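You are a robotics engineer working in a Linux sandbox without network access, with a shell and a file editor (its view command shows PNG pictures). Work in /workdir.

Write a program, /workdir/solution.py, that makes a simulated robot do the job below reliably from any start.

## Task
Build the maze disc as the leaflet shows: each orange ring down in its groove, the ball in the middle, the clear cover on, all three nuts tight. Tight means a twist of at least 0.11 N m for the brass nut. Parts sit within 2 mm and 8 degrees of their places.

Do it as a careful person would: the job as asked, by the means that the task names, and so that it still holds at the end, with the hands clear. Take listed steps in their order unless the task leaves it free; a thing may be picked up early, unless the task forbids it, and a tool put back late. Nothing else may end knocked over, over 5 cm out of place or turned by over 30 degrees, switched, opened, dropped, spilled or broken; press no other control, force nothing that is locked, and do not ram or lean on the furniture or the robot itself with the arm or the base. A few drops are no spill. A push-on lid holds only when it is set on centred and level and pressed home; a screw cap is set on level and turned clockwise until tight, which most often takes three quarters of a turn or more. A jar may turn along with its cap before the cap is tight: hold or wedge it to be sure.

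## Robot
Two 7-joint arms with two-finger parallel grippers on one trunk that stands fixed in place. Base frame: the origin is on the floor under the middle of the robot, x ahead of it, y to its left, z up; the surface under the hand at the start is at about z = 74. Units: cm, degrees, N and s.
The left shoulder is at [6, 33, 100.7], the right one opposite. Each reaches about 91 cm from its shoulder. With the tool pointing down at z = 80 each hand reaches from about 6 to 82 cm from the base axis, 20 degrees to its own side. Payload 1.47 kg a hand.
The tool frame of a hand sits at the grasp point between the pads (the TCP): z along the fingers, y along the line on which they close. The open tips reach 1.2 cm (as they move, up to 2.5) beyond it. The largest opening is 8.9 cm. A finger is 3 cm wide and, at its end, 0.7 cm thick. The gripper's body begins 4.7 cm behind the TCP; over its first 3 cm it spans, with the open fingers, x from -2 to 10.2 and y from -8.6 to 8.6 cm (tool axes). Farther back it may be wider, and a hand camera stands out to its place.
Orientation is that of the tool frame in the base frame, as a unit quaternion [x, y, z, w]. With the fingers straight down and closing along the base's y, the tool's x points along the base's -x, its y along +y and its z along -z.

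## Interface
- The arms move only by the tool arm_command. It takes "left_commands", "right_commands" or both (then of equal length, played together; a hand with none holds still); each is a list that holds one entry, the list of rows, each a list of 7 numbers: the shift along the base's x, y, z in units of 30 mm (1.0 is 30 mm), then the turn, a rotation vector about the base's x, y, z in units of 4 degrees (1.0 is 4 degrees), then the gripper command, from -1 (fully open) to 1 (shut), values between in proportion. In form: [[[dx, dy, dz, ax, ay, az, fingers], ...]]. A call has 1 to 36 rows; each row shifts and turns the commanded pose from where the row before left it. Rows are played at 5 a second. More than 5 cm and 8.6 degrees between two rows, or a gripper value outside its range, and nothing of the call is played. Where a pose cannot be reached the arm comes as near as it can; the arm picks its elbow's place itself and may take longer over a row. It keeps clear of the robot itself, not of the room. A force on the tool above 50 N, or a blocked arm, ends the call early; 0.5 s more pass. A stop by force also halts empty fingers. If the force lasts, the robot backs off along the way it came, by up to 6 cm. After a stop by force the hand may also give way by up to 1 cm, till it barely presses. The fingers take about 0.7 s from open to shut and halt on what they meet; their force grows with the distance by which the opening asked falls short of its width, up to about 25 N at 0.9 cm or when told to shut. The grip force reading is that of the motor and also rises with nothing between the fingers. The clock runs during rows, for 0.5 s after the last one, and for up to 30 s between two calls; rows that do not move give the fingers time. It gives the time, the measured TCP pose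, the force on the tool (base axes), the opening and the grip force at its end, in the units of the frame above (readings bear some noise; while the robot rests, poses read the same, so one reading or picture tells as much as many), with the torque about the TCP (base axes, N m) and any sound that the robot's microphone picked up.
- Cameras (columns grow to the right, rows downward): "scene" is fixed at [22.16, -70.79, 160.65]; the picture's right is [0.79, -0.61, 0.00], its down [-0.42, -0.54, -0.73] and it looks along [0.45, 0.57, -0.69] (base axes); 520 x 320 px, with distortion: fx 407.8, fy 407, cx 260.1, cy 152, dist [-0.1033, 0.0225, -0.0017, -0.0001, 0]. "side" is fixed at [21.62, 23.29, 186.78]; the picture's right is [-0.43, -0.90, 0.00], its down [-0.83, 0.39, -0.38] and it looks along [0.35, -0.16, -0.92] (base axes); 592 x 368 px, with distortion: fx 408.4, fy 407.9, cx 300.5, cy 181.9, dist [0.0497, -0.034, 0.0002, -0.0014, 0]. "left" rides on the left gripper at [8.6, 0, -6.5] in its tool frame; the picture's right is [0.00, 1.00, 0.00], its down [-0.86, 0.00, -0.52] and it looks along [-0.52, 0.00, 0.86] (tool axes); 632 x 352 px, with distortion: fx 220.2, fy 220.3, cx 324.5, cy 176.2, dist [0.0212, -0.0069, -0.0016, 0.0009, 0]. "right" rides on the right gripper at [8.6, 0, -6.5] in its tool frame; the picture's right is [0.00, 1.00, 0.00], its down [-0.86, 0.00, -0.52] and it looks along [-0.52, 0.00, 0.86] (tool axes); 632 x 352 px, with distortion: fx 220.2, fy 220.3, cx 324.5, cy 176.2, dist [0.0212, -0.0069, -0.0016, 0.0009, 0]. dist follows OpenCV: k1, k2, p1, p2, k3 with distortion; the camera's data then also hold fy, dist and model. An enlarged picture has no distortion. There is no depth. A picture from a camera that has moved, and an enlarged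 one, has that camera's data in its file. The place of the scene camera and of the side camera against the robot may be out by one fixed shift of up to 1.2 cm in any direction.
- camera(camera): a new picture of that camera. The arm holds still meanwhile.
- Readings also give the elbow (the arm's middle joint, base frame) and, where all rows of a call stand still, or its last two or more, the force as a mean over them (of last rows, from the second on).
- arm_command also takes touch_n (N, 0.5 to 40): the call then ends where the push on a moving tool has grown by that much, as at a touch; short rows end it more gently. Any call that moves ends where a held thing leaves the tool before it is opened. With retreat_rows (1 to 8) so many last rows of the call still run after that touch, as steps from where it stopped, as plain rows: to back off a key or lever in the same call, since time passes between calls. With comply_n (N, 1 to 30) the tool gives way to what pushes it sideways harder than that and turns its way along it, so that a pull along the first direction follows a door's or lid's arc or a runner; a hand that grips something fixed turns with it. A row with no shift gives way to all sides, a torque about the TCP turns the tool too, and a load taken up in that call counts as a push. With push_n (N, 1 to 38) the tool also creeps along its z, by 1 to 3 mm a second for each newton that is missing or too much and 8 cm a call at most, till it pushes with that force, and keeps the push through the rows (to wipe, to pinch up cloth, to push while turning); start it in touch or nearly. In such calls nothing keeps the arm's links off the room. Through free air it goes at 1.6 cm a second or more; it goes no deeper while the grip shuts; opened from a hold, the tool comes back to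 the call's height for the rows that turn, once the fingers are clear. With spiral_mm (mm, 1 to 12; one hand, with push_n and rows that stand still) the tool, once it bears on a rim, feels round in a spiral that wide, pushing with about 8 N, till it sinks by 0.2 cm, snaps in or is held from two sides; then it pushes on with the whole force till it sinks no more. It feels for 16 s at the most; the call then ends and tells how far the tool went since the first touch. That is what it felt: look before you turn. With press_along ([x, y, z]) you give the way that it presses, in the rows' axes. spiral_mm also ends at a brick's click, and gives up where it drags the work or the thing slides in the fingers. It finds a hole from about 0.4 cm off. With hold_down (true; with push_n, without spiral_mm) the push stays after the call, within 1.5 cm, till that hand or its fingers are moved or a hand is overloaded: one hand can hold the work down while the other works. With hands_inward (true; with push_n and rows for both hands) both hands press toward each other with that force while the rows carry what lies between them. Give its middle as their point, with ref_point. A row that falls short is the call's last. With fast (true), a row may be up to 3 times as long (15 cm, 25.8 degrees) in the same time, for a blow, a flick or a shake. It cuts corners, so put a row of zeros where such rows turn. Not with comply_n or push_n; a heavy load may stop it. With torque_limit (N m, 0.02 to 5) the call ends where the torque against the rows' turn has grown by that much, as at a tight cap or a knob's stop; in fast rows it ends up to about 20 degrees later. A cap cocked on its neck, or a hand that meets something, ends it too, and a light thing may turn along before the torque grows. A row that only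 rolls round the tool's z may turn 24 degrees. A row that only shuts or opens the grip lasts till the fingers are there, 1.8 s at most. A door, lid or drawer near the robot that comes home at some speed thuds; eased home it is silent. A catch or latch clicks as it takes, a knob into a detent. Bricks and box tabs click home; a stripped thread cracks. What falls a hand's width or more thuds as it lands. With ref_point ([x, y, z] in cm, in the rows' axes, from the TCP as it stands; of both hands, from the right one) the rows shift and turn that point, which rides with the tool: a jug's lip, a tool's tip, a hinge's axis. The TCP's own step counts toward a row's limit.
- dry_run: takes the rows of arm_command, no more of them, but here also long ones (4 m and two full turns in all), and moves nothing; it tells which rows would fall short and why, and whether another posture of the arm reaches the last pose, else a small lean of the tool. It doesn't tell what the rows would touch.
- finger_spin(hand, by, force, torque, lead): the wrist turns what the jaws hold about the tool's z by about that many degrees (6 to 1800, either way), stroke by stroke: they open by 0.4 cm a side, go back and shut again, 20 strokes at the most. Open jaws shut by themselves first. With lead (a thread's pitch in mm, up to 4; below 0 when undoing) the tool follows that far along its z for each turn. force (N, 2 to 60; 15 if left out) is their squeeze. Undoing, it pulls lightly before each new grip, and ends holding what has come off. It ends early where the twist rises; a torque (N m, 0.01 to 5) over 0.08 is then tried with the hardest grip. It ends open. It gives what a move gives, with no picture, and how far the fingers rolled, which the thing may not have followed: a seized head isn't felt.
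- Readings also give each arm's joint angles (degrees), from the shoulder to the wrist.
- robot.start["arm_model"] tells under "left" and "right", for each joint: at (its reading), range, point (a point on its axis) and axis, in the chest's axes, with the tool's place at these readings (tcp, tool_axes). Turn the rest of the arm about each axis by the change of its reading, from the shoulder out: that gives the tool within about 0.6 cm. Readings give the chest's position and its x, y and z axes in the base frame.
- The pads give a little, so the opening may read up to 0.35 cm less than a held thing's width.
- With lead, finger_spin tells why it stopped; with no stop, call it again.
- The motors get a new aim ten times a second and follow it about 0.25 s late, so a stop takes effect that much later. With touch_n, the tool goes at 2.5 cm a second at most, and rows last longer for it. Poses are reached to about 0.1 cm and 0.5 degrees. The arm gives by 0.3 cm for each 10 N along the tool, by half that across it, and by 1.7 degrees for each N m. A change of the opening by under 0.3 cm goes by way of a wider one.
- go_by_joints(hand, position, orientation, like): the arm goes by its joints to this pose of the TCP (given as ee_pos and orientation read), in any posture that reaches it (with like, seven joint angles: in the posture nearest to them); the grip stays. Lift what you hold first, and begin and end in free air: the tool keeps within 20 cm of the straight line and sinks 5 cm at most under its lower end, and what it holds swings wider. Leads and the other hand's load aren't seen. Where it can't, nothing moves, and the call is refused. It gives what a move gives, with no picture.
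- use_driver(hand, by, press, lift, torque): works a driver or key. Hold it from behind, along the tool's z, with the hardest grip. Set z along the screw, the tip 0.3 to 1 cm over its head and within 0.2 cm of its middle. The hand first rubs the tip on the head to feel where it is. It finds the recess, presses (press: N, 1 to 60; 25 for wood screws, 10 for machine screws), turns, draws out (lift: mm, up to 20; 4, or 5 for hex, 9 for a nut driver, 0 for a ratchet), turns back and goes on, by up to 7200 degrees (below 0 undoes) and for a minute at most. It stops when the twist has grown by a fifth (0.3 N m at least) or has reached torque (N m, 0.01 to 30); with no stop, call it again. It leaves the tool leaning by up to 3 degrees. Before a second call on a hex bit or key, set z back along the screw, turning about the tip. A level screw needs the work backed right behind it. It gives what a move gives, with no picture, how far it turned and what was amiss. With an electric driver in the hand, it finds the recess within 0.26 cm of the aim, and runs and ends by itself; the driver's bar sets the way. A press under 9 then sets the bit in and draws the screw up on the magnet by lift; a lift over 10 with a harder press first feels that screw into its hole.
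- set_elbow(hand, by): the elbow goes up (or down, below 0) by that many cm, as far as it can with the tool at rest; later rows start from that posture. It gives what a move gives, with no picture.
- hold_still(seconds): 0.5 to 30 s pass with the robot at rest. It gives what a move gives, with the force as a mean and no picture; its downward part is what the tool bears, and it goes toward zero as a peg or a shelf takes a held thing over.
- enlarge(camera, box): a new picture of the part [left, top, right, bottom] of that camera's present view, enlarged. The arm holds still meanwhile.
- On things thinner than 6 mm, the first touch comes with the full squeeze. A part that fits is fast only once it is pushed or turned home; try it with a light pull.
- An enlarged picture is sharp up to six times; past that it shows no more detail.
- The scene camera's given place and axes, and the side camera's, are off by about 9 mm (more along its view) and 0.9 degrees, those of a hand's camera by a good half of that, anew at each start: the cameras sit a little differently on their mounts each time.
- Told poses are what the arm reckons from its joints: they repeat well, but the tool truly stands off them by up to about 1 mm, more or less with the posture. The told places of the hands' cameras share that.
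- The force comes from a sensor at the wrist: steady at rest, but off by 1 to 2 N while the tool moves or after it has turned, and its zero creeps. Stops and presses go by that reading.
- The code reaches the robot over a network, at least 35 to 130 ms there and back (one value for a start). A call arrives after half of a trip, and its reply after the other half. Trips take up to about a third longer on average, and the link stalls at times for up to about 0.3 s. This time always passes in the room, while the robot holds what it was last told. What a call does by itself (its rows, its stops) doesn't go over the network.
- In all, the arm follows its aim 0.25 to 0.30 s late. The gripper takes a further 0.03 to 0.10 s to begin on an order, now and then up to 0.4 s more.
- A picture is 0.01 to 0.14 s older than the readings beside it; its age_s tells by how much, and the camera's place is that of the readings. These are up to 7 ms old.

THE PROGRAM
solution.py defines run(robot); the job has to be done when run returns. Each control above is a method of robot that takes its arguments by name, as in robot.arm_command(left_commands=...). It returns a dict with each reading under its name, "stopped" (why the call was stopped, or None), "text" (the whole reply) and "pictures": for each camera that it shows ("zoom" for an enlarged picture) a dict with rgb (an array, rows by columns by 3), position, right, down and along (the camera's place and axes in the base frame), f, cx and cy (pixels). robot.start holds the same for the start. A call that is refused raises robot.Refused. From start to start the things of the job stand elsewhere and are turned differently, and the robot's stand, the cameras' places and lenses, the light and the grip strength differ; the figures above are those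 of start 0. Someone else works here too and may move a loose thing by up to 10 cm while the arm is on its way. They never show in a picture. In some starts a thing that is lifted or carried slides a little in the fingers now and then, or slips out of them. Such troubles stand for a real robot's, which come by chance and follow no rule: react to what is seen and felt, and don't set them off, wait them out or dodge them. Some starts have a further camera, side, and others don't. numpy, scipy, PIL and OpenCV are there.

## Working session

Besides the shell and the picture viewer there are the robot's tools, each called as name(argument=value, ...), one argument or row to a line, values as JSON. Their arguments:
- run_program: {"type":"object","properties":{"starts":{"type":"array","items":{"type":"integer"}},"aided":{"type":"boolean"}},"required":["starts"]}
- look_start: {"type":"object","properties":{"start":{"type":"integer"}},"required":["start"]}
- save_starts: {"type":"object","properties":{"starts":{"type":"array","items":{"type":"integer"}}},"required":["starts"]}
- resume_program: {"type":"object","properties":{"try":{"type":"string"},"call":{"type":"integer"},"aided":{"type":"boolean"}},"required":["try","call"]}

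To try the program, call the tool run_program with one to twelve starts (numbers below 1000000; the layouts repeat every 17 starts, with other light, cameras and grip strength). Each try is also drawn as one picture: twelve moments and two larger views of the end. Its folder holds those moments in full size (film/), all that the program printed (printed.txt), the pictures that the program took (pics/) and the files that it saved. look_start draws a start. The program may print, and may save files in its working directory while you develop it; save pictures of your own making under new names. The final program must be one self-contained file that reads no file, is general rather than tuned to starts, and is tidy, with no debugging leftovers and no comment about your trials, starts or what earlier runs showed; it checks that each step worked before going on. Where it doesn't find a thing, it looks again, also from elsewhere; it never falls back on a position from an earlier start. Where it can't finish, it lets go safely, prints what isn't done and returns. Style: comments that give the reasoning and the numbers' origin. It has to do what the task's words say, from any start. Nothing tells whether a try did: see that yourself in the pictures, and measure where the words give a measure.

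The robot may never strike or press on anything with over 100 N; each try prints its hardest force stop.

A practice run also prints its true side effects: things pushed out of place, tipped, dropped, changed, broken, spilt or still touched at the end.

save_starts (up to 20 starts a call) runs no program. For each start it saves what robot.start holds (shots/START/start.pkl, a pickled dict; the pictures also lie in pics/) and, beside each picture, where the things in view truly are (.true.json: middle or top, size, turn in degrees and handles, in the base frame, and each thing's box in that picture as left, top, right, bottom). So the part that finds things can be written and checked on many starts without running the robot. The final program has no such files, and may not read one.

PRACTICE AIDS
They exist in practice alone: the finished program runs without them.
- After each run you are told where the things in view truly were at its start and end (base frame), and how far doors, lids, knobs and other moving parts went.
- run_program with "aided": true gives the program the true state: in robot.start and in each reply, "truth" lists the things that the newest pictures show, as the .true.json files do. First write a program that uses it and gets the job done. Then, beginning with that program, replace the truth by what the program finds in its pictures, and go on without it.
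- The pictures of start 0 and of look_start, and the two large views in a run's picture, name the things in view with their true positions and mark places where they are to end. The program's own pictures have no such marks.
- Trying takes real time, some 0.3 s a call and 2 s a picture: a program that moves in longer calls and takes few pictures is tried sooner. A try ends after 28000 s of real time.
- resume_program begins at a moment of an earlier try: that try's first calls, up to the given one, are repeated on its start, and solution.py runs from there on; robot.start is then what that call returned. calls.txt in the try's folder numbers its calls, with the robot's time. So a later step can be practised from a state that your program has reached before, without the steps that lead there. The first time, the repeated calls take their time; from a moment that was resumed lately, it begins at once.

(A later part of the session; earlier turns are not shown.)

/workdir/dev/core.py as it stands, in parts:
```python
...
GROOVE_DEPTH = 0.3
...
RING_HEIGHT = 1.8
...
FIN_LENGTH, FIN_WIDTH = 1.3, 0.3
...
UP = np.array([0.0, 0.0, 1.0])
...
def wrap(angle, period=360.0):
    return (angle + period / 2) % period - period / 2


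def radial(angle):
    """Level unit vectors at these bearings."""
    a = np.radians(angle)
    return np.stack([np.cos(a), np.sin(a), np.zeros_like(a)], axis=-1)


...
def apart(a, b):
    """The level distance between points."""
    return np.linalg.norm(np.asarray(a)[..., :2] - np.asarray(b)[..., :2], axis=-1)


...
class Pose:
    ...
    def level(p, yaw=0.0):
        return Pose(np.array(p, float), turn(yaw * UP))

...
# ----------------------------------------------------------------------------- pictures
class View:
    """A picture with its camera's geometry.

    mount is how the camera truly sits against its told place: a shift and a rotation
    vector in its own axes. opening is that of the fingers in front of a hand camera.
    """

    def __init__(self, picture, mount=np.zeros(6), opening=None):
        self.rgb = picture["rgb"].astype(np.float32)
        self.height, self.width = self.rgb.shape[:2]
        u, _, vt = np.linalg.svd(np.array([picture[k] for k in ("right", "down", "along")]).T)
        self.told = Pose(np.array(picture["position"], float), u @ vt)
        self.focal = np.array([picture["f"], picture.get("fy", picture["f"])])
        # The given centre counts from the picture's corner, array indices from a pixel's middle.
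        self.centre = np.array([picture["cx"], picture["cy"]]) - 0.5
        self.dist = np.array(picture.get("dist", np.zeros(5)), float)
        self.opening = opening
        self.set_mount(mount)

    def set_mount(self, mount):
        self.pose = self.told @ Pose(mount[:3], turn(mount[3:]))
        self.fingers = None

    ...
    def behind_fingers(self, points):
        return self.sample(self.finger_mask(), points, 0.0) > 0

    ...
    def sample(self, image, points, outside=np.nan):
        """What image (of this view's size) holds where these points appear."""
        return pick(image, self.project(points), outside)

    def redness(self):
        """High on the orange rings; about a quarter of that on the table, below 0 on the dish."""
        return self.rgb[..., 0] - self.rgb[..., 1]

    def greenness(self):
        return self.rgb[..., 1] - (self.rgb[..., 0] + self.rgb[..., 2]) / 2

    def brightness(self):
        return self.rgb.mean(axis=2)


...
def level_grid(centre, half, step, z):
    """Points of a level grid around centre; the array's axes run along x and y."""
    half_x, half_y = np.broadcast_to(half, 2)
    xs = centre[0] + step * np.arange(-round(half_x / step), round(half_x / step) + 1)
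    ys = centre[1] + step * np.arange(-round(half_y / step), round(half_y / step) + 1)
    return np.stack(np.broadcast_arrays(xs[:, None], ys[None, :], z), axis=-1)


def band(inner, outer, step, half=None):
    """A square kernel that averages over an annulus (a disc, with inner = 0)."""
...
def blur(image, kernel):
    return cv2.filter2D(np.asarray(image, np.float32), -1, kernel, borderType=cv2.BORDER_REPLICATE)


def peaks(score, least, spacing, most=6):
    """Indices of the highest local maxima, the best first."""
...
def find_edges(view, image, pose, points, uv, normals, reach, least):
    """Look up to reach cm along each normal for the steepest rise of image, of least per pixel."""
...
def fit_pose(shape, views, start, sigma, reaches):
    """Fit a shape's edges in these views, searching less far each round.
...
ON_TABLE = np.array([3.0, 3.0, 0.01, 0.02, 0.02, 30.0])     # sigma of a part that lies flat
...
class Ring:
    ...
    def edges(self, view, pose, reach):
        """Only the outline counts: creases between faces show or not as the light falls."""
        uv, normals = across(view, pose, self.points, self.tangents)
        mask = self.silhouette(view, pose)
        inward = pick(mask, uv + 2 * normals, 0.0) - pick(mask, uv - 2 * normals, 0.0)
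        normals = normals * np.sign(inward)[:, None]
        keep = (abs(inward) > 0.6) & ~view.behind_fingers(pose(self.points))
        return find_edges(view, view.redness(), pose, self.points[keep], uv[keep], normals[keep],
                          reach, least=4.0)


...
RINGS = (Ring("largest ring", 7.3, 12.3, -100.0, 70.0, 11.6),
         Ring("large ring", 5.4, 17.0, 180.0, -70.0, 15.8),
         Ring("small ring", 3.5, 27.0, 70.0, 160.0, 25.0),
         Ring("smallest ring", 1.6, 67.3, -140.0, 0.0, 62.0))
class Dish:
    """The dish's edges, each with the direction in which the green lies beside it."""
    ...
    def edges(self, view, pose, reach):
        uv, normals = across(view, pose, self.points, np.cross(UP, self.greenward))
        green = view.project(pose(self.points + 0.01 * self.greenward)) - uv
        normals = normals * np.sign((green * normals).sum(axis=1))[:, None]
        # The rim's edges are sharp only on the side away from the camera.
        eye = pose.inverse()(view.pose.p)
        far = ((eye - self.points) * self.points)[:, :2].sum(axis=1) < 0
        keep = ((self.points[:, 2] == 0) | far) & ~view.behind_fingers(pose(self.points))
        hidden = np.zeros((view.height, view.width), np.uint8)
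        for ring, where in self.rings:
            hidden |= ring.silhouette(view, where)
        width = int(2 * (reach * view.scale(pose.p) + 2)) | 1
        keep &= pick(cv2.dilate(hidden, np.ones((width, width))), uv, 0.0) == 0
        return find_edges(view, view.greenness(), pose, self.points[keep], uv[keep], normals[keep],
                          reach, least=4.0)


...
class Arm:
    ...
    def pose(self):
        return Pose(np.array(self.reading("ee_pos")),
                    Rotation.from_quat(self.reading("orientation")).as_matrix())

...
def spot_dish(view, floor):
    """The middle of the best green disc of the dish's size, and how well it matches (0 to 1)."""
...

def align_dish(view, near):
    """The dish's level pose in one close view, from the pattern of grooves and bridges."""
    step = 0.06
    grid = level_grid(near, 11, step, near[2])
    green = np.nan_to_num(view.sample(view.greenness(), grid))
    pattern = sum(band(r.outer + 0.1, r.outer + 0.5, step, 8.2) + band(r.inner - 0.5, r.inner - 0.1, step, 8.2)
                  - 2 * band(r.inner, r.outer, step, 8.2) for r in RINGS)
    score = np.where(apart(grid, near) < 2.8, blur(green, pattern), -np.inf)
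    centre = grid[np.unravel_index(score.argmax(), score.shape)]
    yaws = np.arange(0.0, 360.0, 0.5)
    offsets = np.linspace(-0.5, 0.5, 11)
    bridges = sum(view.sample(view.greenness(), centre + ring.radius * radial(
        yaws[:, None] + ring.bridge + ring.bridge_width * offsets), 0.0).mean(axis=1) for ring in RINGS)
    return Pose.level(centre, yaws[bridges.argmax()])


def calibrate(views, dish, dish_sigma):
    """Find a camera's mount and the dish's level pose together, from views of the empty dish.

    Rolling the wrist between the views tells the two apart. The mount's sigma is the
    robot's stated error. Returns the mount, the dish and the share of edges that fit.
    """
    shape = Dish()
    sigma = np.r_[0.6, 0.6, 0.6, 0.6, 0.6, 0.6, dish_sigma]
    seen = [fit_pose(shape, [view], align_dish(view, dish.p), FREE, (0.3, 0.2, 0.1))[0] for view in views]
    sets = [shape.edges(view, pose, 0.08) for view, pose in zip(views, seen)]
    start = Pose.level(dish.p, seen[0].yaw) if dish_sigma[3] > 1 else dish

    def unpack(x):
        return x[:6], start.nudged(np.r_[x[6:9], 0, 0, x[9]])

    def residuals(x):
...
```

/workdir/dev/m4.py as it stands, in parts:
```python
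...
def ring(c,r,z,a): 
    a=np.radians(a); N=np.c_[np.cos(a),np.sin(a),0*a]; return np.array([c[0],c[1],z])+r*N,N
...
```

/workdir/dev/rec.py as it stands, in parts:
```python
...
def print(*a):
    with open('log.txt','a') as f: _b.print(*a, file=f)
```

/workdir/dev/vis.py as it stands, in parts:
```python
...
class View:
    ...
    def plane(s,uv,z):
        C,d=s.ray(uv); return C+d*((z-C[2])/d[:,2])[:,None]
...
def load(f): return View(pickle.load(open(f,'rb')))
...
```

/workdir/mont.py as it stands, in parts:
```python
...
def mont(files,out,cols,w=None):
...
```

run_program(
  starts=[1,3,4,5,6,7,9,11,13,14,15,16],
)

```text
start 1: the program ran to its end; ended at 51 s after 50 calls; force stops 0; side effects: none; picture: runs/006_start1/film.png
truly, at the start (base frame, cm): smallest maze ring middle [55.3, -42.2, 74.9], turned -139.0 degrees; small maze ring middle [72.0, 31.0, 74.9], turned -57.0 degrees; large maze ring middle [83.4, -28.1, 74.9], turned 177.0 degrees; largest maze ring middle [51.5, -19.7, 74.9], turned 89.0 degrees; steel ball middle [69.3, -18.2, 74.6], turned -160.0 degrees; clear cover middle [52.0, 28.1, 76.1], turned 100.0 degrees; brass nut middle [47.2, -2.1, 74.7], turned -66.0 degrees; brass nut middle [85.7, 31.7, 74.7], turned -101.0 degrees; brass nut middle [73.1, 45.7, 74.7], turned 92.0 degrees; maze dish middle [60.5, 2.0, 76.4], turned -90.0 degrees; cover rest middle [56.4, 26.4, 74.6], turned -101.0 degrees
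truly, at the end (base frame, cm): smallest maze ring middle [55.3, -42.2, 74.9], turned -139.0 degrees; small maze ring middle [72.0, 31.0, 74.9], turned -57.0 degrees; large maze ring middle [83.4, -28.1, 74.9], turned 177.0 degrees; largest maze ring middle [51.5, -19.7, 74.9], turned 89.0 degrees; steel ball middle [69.3, -18.2, 74.6], turned -160.0 degrees; clear cover middle [52.0, 28.1, 76.1], turned 100.0 degrees; brass nut middle [47.2, -2.1, 74.7], turned -66.0 degrees; brass nut middle [85.7, 31.7, 74.7], turned -101.0 degrees; brass nut middle [73.1, 45.7, 74.7], turned 92.0 degrees; lamp module middle [56.0, 60.0, 76.1], turned -90.0 degrees; tower pole middle [55.0, 70.0, 76.9], turned -90.0 degrees; cover rest middle [56.4, 26.4, 74.6], turned -101.0 degrees

start 3: the program ran to its end; ended at 56 s after 50 calls; force stops 0; side effects: none; picture: runs/006_start3/film.png
truly, at the start (base frame, cm): smallest maze ring middle [42.7, -33.7, 74.9], turned 126.0 degrees; small maze ring middle [71.7, 29.0, 74.9], turned -77.0 degrees; large maze ring middle [68.0, -39.3, 74.9], turned 98.0 degrees; largest maze ring middle [43.9, -19.2, 74.9], turned -78.0 degrees; clear cover middle [45.9, 31.3, 75.9], turned -68.0 degrees; brass nut middle [74.7, 41.4, 74.7], turned -150.0 degrees; brass nut middle [86.5, 30.3, 74.7], turned 128.0 degrees; brass nut middle [66.5, 17.5, 74.7], turned 125.0 degrees; cover rest middle [53.8, 26.9, 74.6], turned -95.0 degrees; maze dish middle [60.5, 2.0, 76.4], turned -90.0 degrees
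truly, at the end (base frame, cm): smallest maze ring middle [42.7, -33.7, 74.9], turned 126.0 degrees; small maze ring middle [71.7, 29.0, 74.9], turned -77.0 degrees; large maze ring middle [68.0, -39.3, 74.9], turned 98.0 degrees; largest maze ring middle [43.9, -19.2, 74.9], turned -78.0 degrees; steel ball middle [74.3, -4.5, 74.6], turned -175.0 degrees; clear cover middle [45.9, 31.3, 75.9], turned -68.0 degrees; brass nut middle [74.7, 41.4, 74.7], turned -150.0 degrees; brass nut middle [86.5, 30.3, 74.7], turned 128.0 degrees; brass nut middle [66.5, 17.5, 74.7], turned 125.0 degrees; lamp module middle [56.0, 60.0, 76.1], turned -90.0 degrees; tower pole middle [55.0, 70.0, 76.9], turned -90.0 degrees; cover rest middle [53.8, 26.9, 74.6], turned -95.0 degrees

start 4: the program ran to its end; ended at 59 s after 51 calls; force stops 0; side effects: none; picture: runs/006_start4/film.png
truly, at the start (base frame, cm): smallest maze ring middle [65.2, -31.5, 74.9], turned -142.0 degrees; small maze ring middle [89.2, 35.3, 74.9], turned -16.0 degrees; large maze ring middle [85.2, -29.0, 74.9], turned 136.0 degrees; largest maze ring middle [49.3, -28.8, 74.9], turned -62.0 degrees; steel ball middle [72.9, -7.3, 74.6], turned -151.0 degrees; clear cover middle [47.7, 24.4, 76.0], turned 1.0 degrees; brass nut middle [64.7, 16.8, 74.7], turned -70.0 degrees; brass nut middle [70.5, 20.2, 74.7], turned -43.0 degrees; brass nut middle [62.8, 35.9, 74.7], turned -88.0 degrees; tower pole middle [55.0, 70.0, 76.9], turned -90.0 degrees; lamp module middle [56.0, 60.0, 76.1], turned -90.0 degrees; maze dish middle [60.5, 2.0, 76.4], turned -90.0 degrees; lamp module middle [67.0, 59.0, 76.1], turned -90.0 degrees; tower lid middle [67.0, 69.5, 74.8],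 turned -90.0 degrees; ball holder middle [73.5, -14.0, 74.6], turned -90.0 degrees
truly, at the end (base frame, cm): smallest maze ring middle [65.2, -31.5, 74.9], turned -142.0 degrees; small maze ring middle [89.2, 35.3, 74.9], turned -16.0 degrees; large maze ring middle [85.2, -29.0, 74.9], turned 136.0 degrees; largest maze ring middle [49.3, -28.8, 74.9], turned -62.0 degrees; steel ball middle [72.9, -7.3, 74.6], turned -151.0 degrees; clear cover middle [47.7, 24.4, 76.0], turned 1.0 degrees; brass nut middle [64.7, 16.8, 74.7], turned -70.0 degrees; brass nut middle [70.5, 20.2, 74.7], turned -43.0 degrees; brass nut middle [62.8, 35.9, 74.7], turned -88.0 degrees; lamp module middle [56.0, 60.0, 76.1], turned -90.0 degrees; tower pole middle [55.0, 70.0, 76.9], turned -90.0 degrees; cover rest middle [55.7, 25.6, 74.6], turned -88.0 degrees; lamp module middle [67.0, 59.0, 76.1], turned -90.0 degrees

start 5: the program ran to its end; ended at 52 s after 50 calls; force stops 0; side effects: none; picture: runs/006_start5/film.png
truly, at the start (base frame, cm): smallest maze ring middle [54.4, -19.6, 74.9], turned -78.0 degrees; small maze ring middle [83.2, 46.4, 74.9], turned 179.0 degrees; large maze ring middle [70.2, -26.5, 74.9], turned -82.0 degrees; largest maze ring middle [43.3, -7.2, 74.9], turned -90.0 degrees; steel ball middle [73.9, 16.4, 74.6], turned 1.0 degrees; clear cover middle [46.4, 39.1, 75.8], turned 49.0 degrees; brass nut middle [71.2, 27.6, 74.7], turned -13.0 degrees; brass nut middle [72.2, 35.6, 74.7], turned -33.0 degrees; brass nut middle [67.8, 41.5, 74.7], turned -38.0 degrees; cover rest middle [56.1, 39.8, 74.6], turned -82.0 degrees; maze dish middle [60.5, 12.0, 76.4], turned -90.0 degrees; ball holder middle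 [73.5, -4.0, 74.6], turned -90.0 degrees
truly, at the end (base frame, cm): smallest maze ring middle [54.4, -19.6, 74.9], turned -78.0 degrees; small maze ring middle [83.2, 46.4, 74.9], turned 179.0 degrees; large maze ring middle [70.2, -26.5, 74.9], turned -82.0 degrees; largest maze ring middle [43.3, -7.2, 74.9], turned -90.0 degrees; steel ball middle [73.9, 16.4, 74.6], turned 1.0 degrees; clear cover middle [46.4, 39.1, 75.8], turned 49.0 degrees; brass nut middle [71.2, 27.6, 74.7], turned -13.0 degrees; brass nut middle [72.2, 35.6, 74.7], turned -33.0 degrees; brass nut middle [67.8, 41.5, 74.7], turned -38.0 degrees; cover rest middle [56.1, 39.8, 74.6], turned -82.0 degrees; lamp module middle [56.0, 70.0, 76.1], turned -90.0 degrees

start 6: the program ran to its end; ended at 60 s after 51 calls; force stops 0; side effects: none; picture: runs/006_start6/film.png
truly, at the start (base frame, cm): smallest maze ring middle [55.5, -28.6, 74.9], turned 71.0 degrees; small maze ring middle [85.8, 57.8, 74.9], turned -109.0 degrees; large maze ring middle [73.5, -18.6, 74.9], turned -1.0 degrees; largest maze ring middle [43.7, -9.1, 74.9], turned 168.0 degrees; steel ball middle [55.5, -1.0, 74.6], turned 166.0 degrees; clear cover middle [50.5, 36.7, 75.8], turned -92.0 degrees; brass nut middle [75.5, 30.8, 74.7], turned -119.0 degrees; brass nut middle [70.5, 40.6, 74.7], turned 5.0 degrees; brass nut middle [80.6, 35.7, 74.7], turned -62.0 degrees; lamp module middle [56.0, 70.0, 76.1], turned -90.0 degrees; maze dish middle [60.5, 12.0, 76.4], turned -90.0 degrees; tower pole middle [55.0, 80.0, 76.9], turned -90.0 degrees; ball holder middle [73.5, -4.0, 74.6], turned -90.0 degrees; lamp module middle [67.0, 69.0, 76.1], turned -90.0 degrees
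truly, at the end (base frame, cm): smallest maze ring middle [55.5, -28.6, 74.9], turned 71.0 degrees; small maze ring middle [85.8, 57.8, 74.9], turned -109.0 degrees; large maze ring middle [73.5, -18.6, 74.9], turned -1.0 degrees; largest maze ring middle [43.7, -9.1, 74.9], turned 168.0 degrees; steel ball middle [55.5, -1.0, 74.6], turned 166.0 degrees; clear cover middle [50.5, 36.7, 75.8], turned -92.0 degrees; brass nut middle [75.5, 30.8, 74.7], turned -119.0 degrees; brass nut middle [70.5, 40.6, 74.7], turned 5.0 degrees; brass nut middle [80.6, 35.7, 74.7], turned -62.0 degrees; lamp module middle [56.0, 70.0, 76.1], turned -90.0 degrees; cover rest middle [60.0, 33.9, 74.6], turned -106.0 degrees

start 7: the program ran to its end; ended at 54 s after 50 calls; force stops 0; side effects: none; picture: runs/006_start7/film.png
truly, at the start (base frame, cm): smallest maze ring middle [42.4, -28.7, 74.9], turned 6.0 degrees; small maze ring middle [84.1, 58.2, 74.9], turned -87.0 degrees; large maze ring middle [80.0, -24.3, 74.9], turned -95.0 degrees; largest maze ring middle [49.5, -11.7, 74.9], turned 141.0 degrees; steel ball middle [75.1, 19.1, 74.6], turned -61.0 degrees; clear cover middle [48.3, 42.7, 76.1], turned 139.0 degrees; brass nut middle [45.6, 9.3, 74.7], turned -38.0 degrees; brass nut middle [75.0, 37.9, 74.7], turned -144.0 degrees; brass nut middle [67.4, 37.0, 74.7], turned 104.0 degrees; cover rest middle [52.8, 35.2, 74.6], turned -99.0 degrees; maze dish middle [60.5, 12.0, 76.4], turned -90.0 degrees; ball holder middle [73.5, -4.0, 74.6], turned -90.0 degrees
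truly, at the end (base frame, cm): smallest maze ring middle [42.4, -28.7, 74.9], turned 6.0 degrees; small maze ring middle [84.1, 58.2, 74.9], turned -87.0 degrees; large maze ring middle [80.0, -24.3, 74.9], turned -95.0 degrees; largest maze ring middle [49.5, -11.7, 74.9], turned 141.0 degrees; steel ball middle [75.1, 19.1, 74.6], turned -61.0 degrees; clear cover middle [48.3, 42.7, 76.1], turned 139.0 degrees; brass nut middle [45.6, 9.3, 74.7], turned -38.0 degrees; brass nut middle [75.0, 37.9, 74.7], turned -144.0 degrees; brass nut middle [67.4, 37.0, 74.7], turned 104.0 degrees; cover rest middle [52.8, 35.2, 74.6], turned -99.0 degrees; lamp module middle [56.0, 70.0, 76.1], turned -90.0 degrees

start 9: the program ran to its end; ended at 57 s after 50 calls; force stops 0; side effects: none; picture: runs/006_start9/film.png
truly, at the start (base frame, cm): smallest maze ring middle [54.2, -32.8, 74.9], turned -61.0 degrees; small maze ring middle [73.9, 52.1, 74.9], turned -117.0 degrees; large maze ring middle [75.6, -23.3, 74.9], turned -89.0 degrees; largest maze ring middle [50.7, -13.3, 74.9], turned -63.0 degrees; steel ball middle [55.1, -25.9, 74.6], turned -139.0 degrees; clear cover middle [44.3, 37.7, 76.1], turned 8.0 degrees; brass nut middle [63.4, 26.3, 74.7], turned -69.0 degrees; brass nut middle [44.9, 12.2, 74.7], turned -64.0 degrees; brass nut middle [76.7, 38.0, 74.7], turned 109.0 degrees; maze dish middle [60.5, 12.0, 76.4], turned -90.0 degrees; cover rest middle [48.9, 37.3, 74.6], turned -89.0 degrees
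truly, at the end (base frame, cm): smallest maze ring middle [54.2, -32.8, 74.9], turned -61.0 degrees; small maze ring middle [73.9, 52.1, 74.9], turned -117.0 degrees; large maze ring middle [75.6, -23.3, 74.9], turned -89.0 degrees; largest maze ring middle [50.7, -13.3, 74.9], turned -63.0 degrees; steel ball middle [55.1, -25.9, 74.6], turned -139.0 degrees; clear cover middle [44.3, 37.7, 76.1], turned 8.0 degrees; brass nut middle [63.4, 26.3, 74.7], turned -69.0 degrees; brass nut middle [44.9, 12.2, 74.7], turned -64.0 degrees; brass nut middle [76.7, 38.0, 74.7], turned 109.0 degrees; cover rest middle [48.9, 37.3, 74.6], turned -89.0 degrees; lamp module middle [56.0, 70.0, 76.1], turned -90.0 degrees

start 11: the program ran to its end; ended at 60 s after 51 calls; force stops 0; side effects: none; picture: runs/006_start11/film.png
truly, at the start (base frame, cm): smallest maze ring middle [52.6, -41.7, 74.9], turned -169.0 degrees; small maze ring middle [72.8, 36.6, 74.9], turned 8.0 degrees; large maze ring middle [73.5, -40.2, 74.9], turned -66.0 degrees; largest maze ring middle [54.0, -21.5, 74.9], turned -158.0 degrees; steel ball middle [49.3, -35.3, 74.6], turned 41.0 degrees; clear cover middle [51.0, 32.3, 75.9], turned -16.0 degrees; brass nut middle [74.2, 12.1, 74.7], turned 137.0 degrees; brass nut middle [72.3, 18.4, 74.7], turned -124.0 degrees; brass nut middle [84.2, 32.1, 74.7], turned -164.0 degrees; lamp module middle [56.0, 60.0, 76.1], turned -90.0 degrees; tower pole middle [55.0, 70.0, 76.9], turned -90.0 degrees; lamp module middle [67.0, 59.0, 76.1], turned -90.0 degrees; tower lid middle [67.0, 69.5, 74.8], turned -90.0 degrees; ball holder middle [73.5, -14.0, 74.6], turned -90.0 degrees; maze dish middle [60.5, 2.0, 76.4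], turned -90.0 degrees
truly, at the end (base frame, cm): smallest maze ring middle [52.6, -41.7, 74.9], turned -169.0 degrees; small maze ring middle [72.8, 36.6, 74.9], turned 8.0 degrees; large maze ring middle [73.5, -40.2, 74.9], turned -66.0 degrees; largest maze ring middle [54.0, -21.5, 74.9], turned -158.0 degrees; steel ball middle [49.3, -35.3, 74.6], turned 41.0 degrees; clear cover middle [51.0, 32.3, 75.9], turned -16.0 degrees; brass nut middle [74.2, 12.1, 74.7], turned 137.0 degrees; brass nut middle [72.3, 18.4, 74.7], turned -124.0 degrees; brass nut middle [84.2, 32.1, 74.7], turned -164.0 degrees; lamp module middle [56.0, 60.0, 76.1], turned -90.0 degrees; tower pole middle [55.0, 70.0, 76.9], turned -90.0 degrees; cover rest middle [58.3, 26.5, 74.6], turned -115.0 degrees

start 13: the program ran to its end; ended at 51 s after 50 calls; force stops 0; side effects: none; picture: runs/006_start13/film.png
truly, at the start (base frame, cm): smallest maze ring middle [56.5, -24.8, 74.9], turned -141.0 degrees; small maze ring middle [73.6, 61.4, 74.9], turned -100.0 degrees; large maze ring middle [74.5, -21.5, 74.9], turned 127.0 degrees; largest maze ring middle [48.0, -4.3, 74.9], turned -66.0 degrees; steel ball middle [62.7, -3.8, 74.6], turned 163.0 degrees; clear cover middle [55.0, 48.9, 76.1], turned 17.0 degrees; brass nut middle [66.1, 7.0, 74.7], turned 86.0 degrees; brass nut middle [74.7, 16.7, 74.7], turned 123.0 degrees; brass nut middle [76.0, 34.6, 74.7], turned -78.0 degrees; maze dish middle [60.5, 22.0, 76.4], turned -90.0 degrees; cover rest middle [58.3, 42.4, 74.6], turned -106.0 degrees; ball holder middle [73.5, 6.0, 74.6], turned -90.0 degrees
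truly, at the end (base frame, cm): smallest maze ring middle [56.5, -24.8, 74.9], turned -141.0 degrees; small maze ring middle [73.6, 61.4, 74.9], turned -100.0 degrees; large maze ring middle [74.5, -21.5, 74.9], turned 127.0 degrees; largest maze ring middle [48.0, -4.3, 74.9], turned -66.0 degrees; steel ball middle [62.7, -3.8, 74.6], turned 163.0 degrees; clear cover middle [55.0, 48.9, 76.1], turned 17.0 degrees; brass nut middle [66.1, 7.0, 74.7], turned 86.0 degrees; brass nut middle [74.7, 16.7, 74.7], turned 123.0 degrees; brass nut middle [76.0, 34.6, 74.7], turned -78.0 degrees; cover rest middle [58.3, 42.4, 74.6], turned -106.0 degrees

start 14: the program ran to its end; ended at 54 s after 50 calls; force stops 0; side effects: none; picture: runs/006_start14/film.png
truly, at the start (base frame, cm): smallest maze ring middle [46.4, -18.1, 74.9], turned -30.0 degrees; small maze ring middle [78.1, 60.8, 74.9], turned 103.0 degrees; large maze ring middle [81.3, -21.1, 74.9], turned 73.0 degrees; largest maze ring middle [59.0, -0.9, 74.9], turned 89.0 degrees; steel ball middle [68.4, -23.7, 74.6], turned 9.0 degrees; clear cover middle [55.5, 54.8, 75.6], turned -110.0 degrees; brass nut middle [75.2, 35.0, 74.7], turned 32.0 degrees; brass nut middle [66.5, 37.9, 74.7], turned 137.0 degrees; brass nut middle [72.3, 40.5, 74.7], turned 146.0 degrees; maze dish middle [60.5, 22.0, 76.4], turned -90.0 degrees; cover rest middle [55.4, 40.7, 74.6], turned -77.0 degrees; ball holder middle [73.5, 6.0, 74.6], turned -90.0 degrees
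truly, at the end (base frame, cm): smallest maze ring middle [46.4, -18.1, 74.9], turned -30.0 degrees; small maze ring middle [78.1, 60.8, 74.9], turned 103.0 degrees; large maze ring middle [81.3, -21.1, 74.9], turned 73.0 degrees; largest maze ring middle [59.0, -0.9, 74.9], turned 89.0 degrees; steel ball middle [68.4, -23.7, 74.6], turned 9.0 degrees; clear cover middle [55.5, 54.8, 75.6], turned -110.0 degrees; brass nut middle [75.2, 35.0, 74.7], turned 32.0 degrees; brass nut middle [66.5, 37.9, 74.7], turned 137.0 degrees; brass nut middle [72.3, 40.5, 74.7], turned 146.0 degrees; cover rest middle [55.4, 40.7, 74.6], turned -77.0 degrees

start 15: the program ran to its end; ended at 52 s after 50 calls; force stops 0; side effects: none; picture: runs/006_start15/film.png
truly, at the start (base frame, cm): smallest maze ring middle [46.4, -34.5, 74.9], turned 141.0 degrees; small maze ring middle [85.5, 38.1, 74.9], turned -20.0 degrees; large maze ring middle [73.0, -31.1, 74.9], turned 0.0 degrees; largest maze ring middle [54.4, -11.5, 74.9], turned -129.0 degrees; steel ball middle [73.8, -11.6, 74.6], turned -123.0 degrees; clear cover middle [51.3, 39.7, 76.1], turned -28.0 degrees; brass nut middle [44.1, 14.4, 74.7], turned 172.0 degrees; brass nut middle [71.0, 24.3, 74.7], turned -1.0 degrees; brass nut middle [75.4, 27.4, 74.7], turned -72.0 degrees; maze dish middle [60.5, 12.0, 76.4], turned -90.0 degrees
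truly, at the end (base frame, cm): smallest maze ring middle [46.4, -34.5, 74.9], turned 141.0 degrees; small maze ring middle [85.5, 38.1, 74.9], turned -20.0 degrees; large maze ring middle [73.0, -31.1, 74.9], turned 0.0 degrees; largest maze ring middle [54.4, -11.5, 74.9], turned -129.0 degrees; steel ball middle [73.8, -11.6, 74.6], turned -123.0 degrees; clear cover middle [51.3, 39.7, 76.1], turned -28.0 degrees; brass nut middle [44.1, 14.4, 74.7], turned 172.0 degrees; brass nut middle [71.0, 24.3, 74.7], turned -1.0 degrees; brass nut middle [75.4, 27.4, 74.7], turned -72.0 degrees; cover rest middle [57.7, 38.8, 74.6], turned -112.0 degrees; lamp module middle [56.0, 70.0, 76.1], turned -90.0 degrees

start 16: the program ran to its end; ended at 51 s after 50 calls; force stops 0; side effects: none; picture: runs/006_start16/film.png
truly, at the start (base frame, cm): smallest maze ring middle [59.2, -32.7, 74.9], turned -58.0 degrees; small maze ring middle [84.4, 44.9, 74.9], turned 95.0 degrees; large maze ring middle [59.2, -16.1, 74.9], turned -55.0 degrees; largest maze ring middle [38.1, -5.1, 74.9], turned 33.0 degrees; steel ball middle [67.4, -2.3, 74.6], turned -68.0 degrees; clear cover middle [52.6, 42.0, 76.1], turned 85.0 degrees; brass nut middle [76.4, 3.8, 74.7], turned 32.0 degrees; brass nut middle [67.3, 42.5, 74.7], turned 169.0 degrees; brass nut middle [73.1, 29.8, 74.7], turned -156.0 degrees; maze dish middle [60.5, 12.0, 76.4], turned -90.0 degrees; cover rest middle [56.1, 41.1, 74.6], turned -81.0 degrees; ball holder middle [73.5, -4.0, 74.6], turned -90.0 degrees
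truly, at the end (base frame, cm): smallest maze ring middle [59.2, -32.7, 74.9], turned -58.0 degrees; small maze ring middle [84.4, 44.9, 74.9], turned 95.0 degrees; large maze ring middle [59.2, -16.1, 74.9], turned -55.0 degrees; largest maze ring middle [38.1, -5.1, 74.9], turned 33.0 degrees; steel ball middle [67.4, -2.3, 74.6], turned -68.0 degrees; clear cover middle [52.6, 42.0, 76.1], turned 85.0 degrees; brass nut middle [76.4, 3.8, 74.7], turned 32.0 degrees; brass nut middle [67.3, 42.5, 74.7], turned 169.0 degrees; brass nut middle [73.1, 29.8, 74.7], turned -156.0 degrees; cover rest middle [56.1, 41.1, 74.6], turned -81.0 degrees; lamp module middle [56.0, 70.0, 76.1], turned -90.0 degrees
```

```bash
cd /workdir; ls src dev runs; for d in runs/006*; do echo $d $(grep -c . $d/log.txt) $(grep FAIL $d/log.txt | cut -c1-70| tr '\n' ';'); grep -v FAIL $d/log.txt | cut -c1-110; done; head -5 runs/006_start1/calls.txt; ls runs/006_start1/pics | head -14 | tr '\n' ' '
```

```text
dev:
base.py
core.py
e1.py
e2.py
e3.py
m1.py
m2.py
m3.py
m4.py
rec.py
vis.py
x003.npy

runs:
002_start0
003_start0
004_start0
005_start0
005_start2
006_start1
006_start11
006_start13
006_start14
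006_start15
006_start16
006_start3
006_start4
006_start5
006_start6
006_start7
006_start9

src:
10_head.py
20_view.py
30_shapes.py
40_arm.py
50_dish.py
runs/006_start1 2
[ 0.1   0.05 -0.25  0.01  0.07  0.02] [60.56  2.06 75.52] 0.1966388632867687 0.9874928936895964 4.428368568420
[ 0.23  0.46 -0.01 -0.16  0.09 -0.33] [60.53  2.05 75.52] 0.19136805185603176 0.9938289744343226
runs/006_start11 2
[-0.14  0.46 -0.91 -0.07  0.13  0.08] [60.52  1.99 75.49] -0.0839584086795694 0.98622789214265 1.4293370246887
[ 0.29  0.04 -0.34  0.64 -0.12  0.42] [60.46  2.23 75.48] -0.08356654610786883 0.9956830095590503
runs/006_start13 2
[ 1.09  1.5  11.69  4.81 -9.26 17.34] [60.09 21.19 76.64] 46.233816890653664 0.13108614232209737 2.01284289360
[ 0.85  0.61 -1.4  -0.51 -0.2  -1.54] [60.09 22.45 76.62] 6.684889502469818 0.6113095238095239
runs/006_start14 2
[-0.07  0.35 -0.75 -0.18  0.37  0.72] [60.46 21.99 75.5 ] 0.20349964515600152 0.9859574468085106 1.66669344902
[ 0.24 -0.19 -0.86  0.28  0.28  0.08] [60.43 22.   75.49] 0.19925495648746297 0.9948531637904935
runs/006_start15 2
[ 0.21  0.34 -0.06  0.06 -0.05 -0.02] [60.46 12.04 75.48] -0.1340736878140202 0.9772309432894923 2.81560587882
[-0.05 -0.1  -0.5   0.68  0.05  0.11] [60.46 12.   75.48] -0.12197133296364633 0.9955130122644331
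runs/006_start16 2
[-0.43  0.34 -0.38  0.44  0.02 -0.19] [60.52 11.99 75.52] 0.025366801752394346 0.978273381294964 1.38095712661
[-0.26 -0.39 -0.14  0.05 -0.07  0.18] [60.5  12.11 75.52] 0.02514156761450145 0.995579133510168
runs/006_start3 2
[-0.6  -0.17  0.81 -0.04 -0.18 -0.12] [60.48  2.04 75.46] 0.18718839495865996 0.9830336426914154 3.59369659423
[-0.12 -0.55  0.63 -0.14  0.03  0.  ] [60.55  2.01 75.47] 0.1864183271782025 0.9949132256134051
runs/006_start4 3 FAIL survey 40.8;
[ 0.61  0.69 -0.32  0.8   0.43  0.02] [60.47  1.99 75.53] 0.29826819356658696 0.9861070488446915 1.25212621688
[ 0.24  0.58 -0.49  0.07  0.13  0.36] [60.48  2.03 75.53] 0.2994886576137689 0.9951966376463525
runs/006_start5 2
[ 0.1  -0.13  0.11  0.31  0.46  0.09] [60.48 12.01 75.47] -0.1591513606625717 0.9782135076252724 1.43450069427
[-0.33  0.55  0.03 -0.21  0.14  0.4 ] [60.58 12.06 75.47] -0.15046406973895493 0.9941486249268578
runs/006_start6 2
[ 0.11 -0.11  0.68  0.45 -0.08  0.07] [60.47 12.06 75.48] -0.23578623728831888 0.97935407756968 1.407715082168
[ 0.24  0.05  0.13 -0.44  0.06 -0.26] [60.52 12.05 75.48] -0.2193066027067488 0.9909611328713468
runs/006_start7 2
[ 0.14 -0.1   0.53 -0.11  0.38 -0.03] [60.58 12.17 75.52] 0.7457415754524166 0.9762425302434048 2.162714242935
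[ 0.41 -0.4   0.33  0.46  0.99 -0.33] [60.44 12.07 75.51] 0.7506628051086554 0.9940828402366864
runs/006_start9 2
[-0.63 -0.07 -0.31  0.2  -0.06 -0.12] [60.47 12.04 75.5 ] -0.3524622845038424 0.9689459104825776 1.41760325431
[-0.51 -0.17  0.48 -0.45 -0.49 -0.34] [60.4  11.99 75.49] -0.3407378861545956 0.9927198602213162
1 2.8 s arm_command
2 5.0 s arm_command
3 5.1 s enlarge
4 8.2 s arm_command
5 8.2 s enlarge
000_left.json 000_left.png 000_right.json 000_right.png 000_scene.json 000_scene.png 000_side.json 000_side.png 004_zoom.json 004_zoom.png 006_zoom.json 006_zoom.png 009_zoom.json 009_zoom.png 
```

```bash
cd /workdir/dev; cat > rp.py <<'E'
import pickle,glob,cv2,numpy as np,sys,json,re,os
sys.path.insert(0,'/workdir'); from mont import mont
np.set_printoptions(precision=2,suppress=True,linewidth=170)
def records(d):
    d='/workdir/runs/'+d; out=[]
    files=[f for f in sorted(glob.glob(d+'/pics/*.png'),key=lambda f:int(os.path.basename(f).split('_')[0])) if not os.path.basename(f).startswith('000_')]
    with open(d+'/rec.pkl','rb') as f:
        while True:
            try: name,kw,r=pickle.load(f)
            except Exception: break
            for k,p in r.get('pictures',{}).items():
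                if name=='start': p['rgb']=cv2.imdecode(p['rgb'],1)
                else: p['file']=files.pop(0)
            out.append((name,kw,r))
    return out
def pic(r):
    p=dict(list(r['pictures'].values())[0]); p['rgb']=cv2.imread(p['file'])[...,::-1].copy(); return p
class Refused(Exception): pass
class End(BaseException): pass
class Replay:
    Refused=Refused
    def __init__(s,d): s.R=records(d); s.start=s.R[0][2]; s.i=0
    def __getattr__(s,name):
        def call(**kw):
            s.i+=1
            if s.i>=len(s.R): raise End('end of record')
            n,k,r=s.R[s.i]
            if n!=name: raise End(f'call {s.i}: recorded {n}, asked {name}')
            if r.get('pictures'): r=dict(r,pictures={list(r['pictures'])[0]:pic(r)})
            return r
        return call
def views(d):
    import core
    m=pickle.load(open(f'/workdir/runs/{d}/cal.pkl','rb')); out=[]
    for n,k,r in records(d)[1:]:
        if r.get('pictures'):
            v=core.View(pic(r),m[0] if k['camera']=='left' else m[1],8.89); v.side=k['camera']; v.kind=n; out.append(v)
    return out,core.Pose.level(m[2],m[3])
def truth(s):
    sys.path.insert(0,'/workdir'); import tr
    T=tr.truth(s%17,'/workdir/shots')
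    if s%17==3: T.append({'name':'steel ball','centre':[74.3,-4.5,74.6]})
    return T
def bgr(v): return np.ascontiguousarray(v.rgb[...,::-1].astype(np.uint8))
def dots(im,uv,col=(0,0,255),k=1):
    for u in np.reshape(uv,(-1,2)):
        if np.isfinite(u).all() and abs(u).max()<5000: cv2.circle(im,(int(round((u[0]+.5)*k-.5)),int(round((u[1]+.5)*k-.5))),1 if k>1 else 0,col,-1)
    return im
E
cat > t1.py <<'E'
from rp import *; from core import *
R=records('006_start13'); print([spot_dish(View(p),75.5) for p in R[0][2]['pictures'].values()])
V,dish=views('006_start13')
for v in V[:6]:
    v.set_mount(np.zeros(6)); a=align_dish(v,np.array([60.5,22,75.5])); print(a.p,a.yaw)
mont([bgr(v) for v in V[:3]],'/tmp/m.png',3,420)
E
python3 t1.py
```

```text
[(array([61.2, 18.8, 75.5]), np.float32(0.93816483)), (array([59.6, 20.8, 75.5]), np.float32(0.99752456)), (array([61.6, 22.8, 75.5]), np.float32(0.9765527)), (array([63.2, 27.6, 75.5]), np.float32(0.24094163))]
[58.16 23.44 75.5 ] -64.99999999999999
[61.16 22.36 75.5 ] -6.500000000000017
[61.28 22.18 75.5 ] -8.000000000000025
[60.32 22.78 75.5 ] 132.0
[61.28 22.18 75.5 ] -7.500000000000006
[60.14 22.72 75.5 ] 141.0
```

View /tmp/m.png

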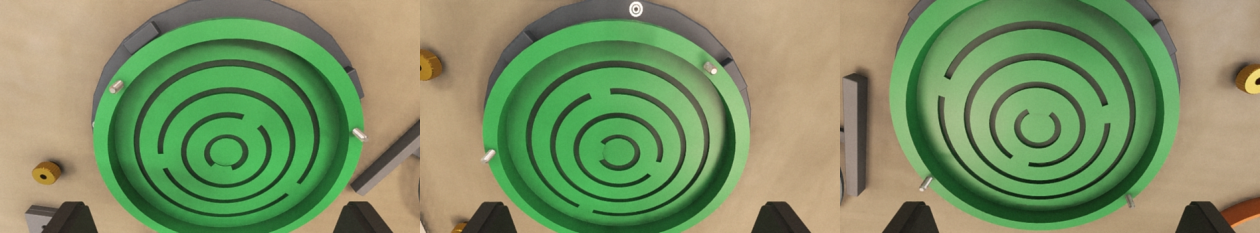

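```bash
cd /workdir; python3 - <<'E'
s=open('src/50_dish.py').read()
a=s.index('def align_dish'); b=s.index('def calibrate')
s=s[:a]+'''def align_dish(view, near):
    """The dish's level pose in one close view, from the pattern of grooves and bridges.

    An uncalibrated camera may be a good cm nearer or farther than told, so heights are tried too.
    """
    step, light = 0.08, view.dish_light()
    pattern = sum(band(r.outer + 0.1, r.outer + 0.5, step, 8.2) + band(r.inner - 0.5, r.inner - 0.1, step, 8.2)
                  - 2 * band(r.inner, r.outer, step, 8.2) for r in RINGS)
    tries = []
    for rise in np.arange(-1.8, 1.9, 0.3):
        grid = level_grid(near, 12, step, near[2] + rise)
        score = np.where(apart(grid, near) < 4, blur(view.sample(light, grid, 100.0), pattern), -np.inf)
        tries.append((score.max(), grid[np.unravel_index(score.argmax(), score.shape)]))
    centre = max(tries, key=lambda entry: entry[0])[1]
    yaws, offsets = np.arange(0.0, 360.0, 0.5), np.linspace(-0.5, 0.5, 11)
    bridges = sum(view.sample(light, centre + ring.radius * radial(
        yaws[:, None] + ring.bridge + ring.bridge_width * offsets), 0.0).mean(axis=1) for ring in RINGS)
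    return Pose.level(centre, yaws[bridges.argmax()])


'''+s[b:]
s=s.replace("sigma = np.r_[0.6, 0.6, 0.6, 0.6, 0.6, 0.6, dish_sigma]","sigma = np.r_[np.full(6, 0.8), dish_sigma]")
open('src/50_dish.py','w').write(s)
s=open('src/20_view.py').read()
s=s.replace('''    def brightness(self):''','''    def dish_light(self):
        """High on the dish's lit faces, also where they glare; low in the grooves and beside it."""
        return self.rgb[..., 1] - 0.3 * (self.rgb[..., 0] + self.rgb[..., 2])

    def brightness(self):''')
open('src/20_view.py','w').write(s)
s=open('src/30_shapes.py').read()
s=s.replace("find_edges(view, view.greenness(),","find_edges(view, view.dish_light(),")
open('src/30_shapes.py','w').write(s)
E
cat src/[1-8]*.py > dev/core.py; cd dev; cat > t1.py <<'E'
from rp import *; from core import *
for d in sorted(glob.glob('/workdir/runs/00[56]*')):
    d=os.path.basename(d); V,dish=views(d)
    for v in V: v.set_mount(np.zeros(6))
    D=np.r_[dish.p[:2],75.5]
    m,dish,sh=calibrate(V[:6],Pose.level(D),np.array([3,3,.02,30]))
    Rv=[v for v in V if v.side=='right'][:3]
    m2,d2,sh2=calibrate(Rv,dish,np.array([.03,.03,.03,.1]))
    per=[fit_pose(Dish(),[v],dish,np.array([.3,.3,.3,.001,.001,1]),(.15,.1))[0] for v in V[:6]]
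    print(d,m,dish.p,'%.2f %.2f %.2f'%(dish.yaw,sh,sh2),np.std([p.p for p in per],0),'%.2f'%np.std([p.yaw for p in per]))
    pickle.dump((m,m2,dish.p,dish.yaw),open(f'/workdir/runs/{d}/cal.pkl','wb'))
E
python3 t1.py
```

```text
005_start0 [ 0.06  0.64 -0.07  0.09  0.08  0.15] [60.41  1.98 75.5 ] 0.05 1.00 1.00 [0.02 0.   0.02] 0.03
005_start2 [-0.22  0.2  -0.17 -0.11 -0.57 -0.07] [60.46 17.03 75.49] -0.17 0.99 0.99 [0.01 0.02 0.01] 0.06
006_start1 [ 0.1   0.02 -0.22 -0.05  0.08  0.  ] [60.56  2.06 75.51] 0.22 1.00 1.00 [0.01 0.01 0.01] 0.02
006_start11 [-0.15  0.44 -0.9  -0.12  0.15  0.06] [60.52  1.99 75.5 ] -0.06 0.99 1.00 [0.   0.01 0.01] 0.01
006_start13 [-0.14  0.14  2.07  0.48  0.06  0.24] [60.55 22.18 75.5 ] -0.26 1.00 0.99 [0.01 0.02 0.02] 0.05
006_start14 [-0.06  0.33 -0.74 -0.24  0.35  0.79] [60.46 21.99 75.5 ] 0.13 1.00 1.00 [0.02 0.02 0.01] 0.02
006_start15 [ 0.21  0.33 -0.06  0.02 -0.06 -0.02] [60.46 12.04 75.5 ] -0.13 1.00 1.00 [0.01 0.02 0.03] 0.07
006_start16 [-0.46  0.31 -0.36  0.39  0.11 -0.3 ] [60.51 11.99 75.51] 0.15 0.99 1.00 [0.02 0.02 0.02] 0.03
006_start3 [-0.61 -0.18  0.79 -0.09 -0.15 -0.15] [60.48  2.04 75.49] 0.24 1.00 1.00 [0.   0.02 0.02] 0.03
006_start4 [ 0.59  0.66 -0.3   0.76  0.47 -0.04] [60.47  1.99 75.51] 0.37 1.00 1.00 [0.02 0.01 0.01] 0.03
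006_start5 [ 0.08 -0.13  0.1   0.28  0.53  0.04] [60.48 12.01 75.49] -0.11 1.00 1.00 [0.01 0.01 0.02] 0.03
006_start6 [ 0.13 -0.12  0.67  0.42 -0.11  0.09] [60.47 12.06 75.5 ] -0.27 1.00 0.99 [0.02 0.02 0.01] 0.04
006_start7 [ 0.11 -0.14  0.56 -0.18  0.45 -0.1 ] [60.57 12.17 75.5 ] 0.83 1.00 1.00 [0.01 0.02 0.02] 0.09
006_start9 [-0.68 -0.09 -0.3   0.16  0.06 -0.23] [60.46 12.04 75.5 ] -0.23 0.99 1.00 [0.01 0.01 0.01] 0.02
```

```bash
cd /workdir; sed -i 's/np.arange(-1.8, 1.9, 0.3)/np.arange(-3.0, 3.1, 0.3)/; s/may be a good cm nearer or farther than told/may be nearer or farther than told/' src/50_dish.py
python3 - <<'E'
s=open('src/20_view.py').read()
s=s.replace('''    def greenness(self):''','''    def tint(self, first, second):
        """How much one colour channel outweighs another, against the same on the table.

        Ratios are alike in light and shade, and the table takes out the camera's colour cast.
        """
        a, b = self.rgb[..., first], self.rgb[..., second]
        ratio = (a - b) / (a + b + 20)
        return ratio - np.median(ratio[self.table_pixels()])

    def table_pixels(self):
        """A mask of what looks most like bare wood: light, and warm but not vivid."""
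        red, green, blue = np.moveaxis(cv2.blur(self.rgb, (3, 3)), -1, 0)
        mask = (green > 70) & (green < 1.08 * red) & (green > 0.66 * red) & (blue > 0.42 * red) & (blue < 0.92 * green)
        return mask if mask.mean() > 0.01 else np.ones_like(mask)

    def orange(self):
        """0 to 1. An overexposed top face is tinted only 0.08 more than the table, a side 0.3."""
        return np.clip((self.tint(0, 1) - 0.03) / 0.07, 0, 1)

    def greenness(self):''')
open('src/20_view.py','w').write(s)
s=open('src/30_shapes.py').read()
s=s.replace('''        return find_edges(view, view.redness(), pose, self.points[keep], uv[keep], normals[keep],
                          reach, least=4.0)
''','''        # A wide search must not stop at a crease; a narrow one wants the unclipped, unbiased edge.
        image = 60 * cv2.blur(view.orange(), (3, 3)) if reach > 0.16 else view.redness()
        return find_edges(view, image, pose, self.points[keep], uv[keep], normals[keep], reach, least=4.0)

    def wall_seen(self, view, points):
        """0 to 1 where a wall could stand on these foot points: its foot and its top are orange."""
        orange = view.orange()
        return np.minimum(view.sample(orange, points, 0.0), view.sample(orange, points + RING_HEIGHT * UP, 0.0))

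    def spot(self, view, grid, step):
        """Rough poses of this ring standing on the grid's plane."""
        wall = self.wall_seen(view, grid)
        score = (blur(wall, band(self.inner + 0.05, self.outer - 0.05, step))
                 - blur(wall, band(self.outer + 0.4, self.outer + 0.9, step))
                 - blur(wall, band(max(self.inner - 0.9, 0), self.inner - 0.4, step)))
        return [self.turned(view, Pose.level(grid[index])) for index in peaks(score, 0.4, 3 / step, 2)]

    def turned(self, view, pose):
        """pose, turned about its axis so that gap and fin lie where the picture has them."""
        orange, yaws = view.orange(), np.arange(0.0, 360.0, 1.0)[:, None]

        def seen(radius, angles):
            feet = radius * radial(yaws + angles)
            both = [view.sample(orange, pose(feet + z * UP), 0.5) for z in (GROOVE_DEPTH + 0.1, RING_HEIGHT - 0.1)]
            hidden = view.behind_fingers(pose(feet + RING_HEIGHT / 2 * UP))
            return np.where(hidden, 0.5, np.minimum(*both)).mean(axis=1)

        beside = np.degrees(np.array([0.3, 0.6, 0.9]) / self.radius) + self.gap / 2
        fin_at = self.outer + FIN_LENGTH * np.array([0.4, 0.6, 0.8])
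        score = (seen(self.radius, np.r_[beside, -beside]) - seen(self.radius, self.gap * np.linspace(-0.4, 0.4, 7))
                 + 0.7 * np.mean([seen(r, np.array([self.fin])) for r in fin_at], axis=0))
        return pose @ Pose.level((0, 0, 0), yaws[ndimage.gaussian_filter1d(score, 1, mode="wrap").argmax(), 0])
''')
open('src/30_shapes.py','w').write(s)
s=open('src/20_view.py').read()
s=s.replace("import","import",1)
for name in ('tint','table_pixels','orange','redness','greenness','dish_light','brightness'):
    s=s.replace(f"    def {name}(self",f"    @remembered\n    def {name}(self")
s=s.replace('''class View:
''','''def remembered(method):
    """Keep what a method of a view computes from its pixels."""
    def wrapper(view, *arguments):
        key = (method.__name__, *arguments)
        if key not in view.derived:
            view.derived[key] = method(view, *arguments)
        return view.derived[key]
    return wrapper


class View:
''')
s=s.replace("        self.opening = opening\n","        self.opening, self.derived = opening, {}\n")
open('src/20_view.py','w').write(s)
E
cat src/[1-8]*.py > dev/core.py; cd dev; cat > t2.py <<'E'
from rp import *; from core import *
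import time
for d in sorted(glob.glob('/workdir/runs/00[56]*')):
    d=os.path.basename(d); V,dish=views(d); T=truth(int(d.split('start')[1])); out=[]
    t0=time.time()
    for ring in RINGS:
        t=[t for t in T if t['name']==ring.name.replace(' ring',' maze ring')][0]; good=[];bad=[]
        for v in V:
            if v.kind!='camera' or v.pose.p[2]<110: continue
            grid=level_grid((61,dish.p[1]),(35,58),.15,74.)
            for p in ring.spot(v,grid,.15):
                q,sh=fit_pose(ring,[v],p,ON_TABLE,(.4,.15))
                e=apart(q.p,t['centre']); ye=wrap(q.yaw-ring.bridge-90-t['yaw'])
                (good if e<1.2 else bad).append(f'{ye:.0f}/{sh:.1f}' if e<1.2 else f'!{q.p[0]:.0f},{q.p[1]-dish.p[1]:.0f}/{sh:.1f}')
        out.append(' '.join(good+bad))
    print(d[4:],' | '.join(out),'%.0fs'%(time.time()-t0))
E
python3 t2.py
```

```text
start0 -0/0.7 -1/0.5 -0/0.6 1/0.5 | 5/0.8 2/0.6 -0/0.7 -2/0.6 | -2/0.6 -2/0.6 2/0.7 | 0/0.6 1/0.6 5s
start2 0/0.9 1/0.9 0/0.6 1/0.8 | 0/0.7 4/0.6 2/0.6 |  |  6s
start1 1/0.8 1/0.8 0/0.8 1/0.8 | 0/0.7 2/0.6 1/0.7 | 2/0.4 0/0.7 0/0.6 | 1/0.7 2/0.9 7s
start11 -0/0.7 -0/0.8 -1/0.8 -0/0.9 | -0/0.7 -0/0.7 3/0.7 0/0.6 | 6/0.6 -0/0.6 26/0.5 -0/0.7 | -1/0.8 -2/0.8 5s
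start13 -0/0.8 -1/0.8 -0/0.8 | -0/0.7 -0/0.6 | -5/0.5 0/0.7 | 1/0.8 3s
start14 1/0.7 1/0.9 1/0.7 0/0.7 | 6/0.7 6/0.6 | 0/0.7 | 1/0.8 -1/0.7 3s
start15 0/0.8 1/0.9 0/0.8 -0/0.8 | 5/0.7 4/0.6 -0/0.6 | 1/0.7 | -0/0.8 4s
start16 -0/0.8 0/0.9 0/0.8 0/0.9 | -0/0.8 1/0.8 -0/0.8 0/0.7 |  | -1/0.8 3s
start3 0/0.7 0/0.8 | -0/0.5 -0/0.7 2/0.6 |  | -0/0.9 1/0.8 3s
start4 1/0.5 0/0.5 0/0.8 0/0.8 | 1/0.8 1/0.6 |  |  3s
start5 0/0.9 -0/0.9 0/0.7 0/0.8 | -0/0.7 -3/0.7 6/0.7 2/0.5 |  | -1/0.8 4s
start6 0/0.9 0/0.7 0/0.8 | 5/0.6 3/0.6 1/0.6 0/0.7 |  | 0/0.8 1/0.8 3s
start7 1/0.9 1/0.9 1/0.7 1/0.8 | 0/0.7 1/0.6 5/0.7 |  | -1/0.8 0/0.7 4s
start9 -0/0.4 -0/0.7 0/0.8 | -0/0.6 2/0.7 3/0.7 | -1/0.7 3/0.7 | -3/0.8 3s
```

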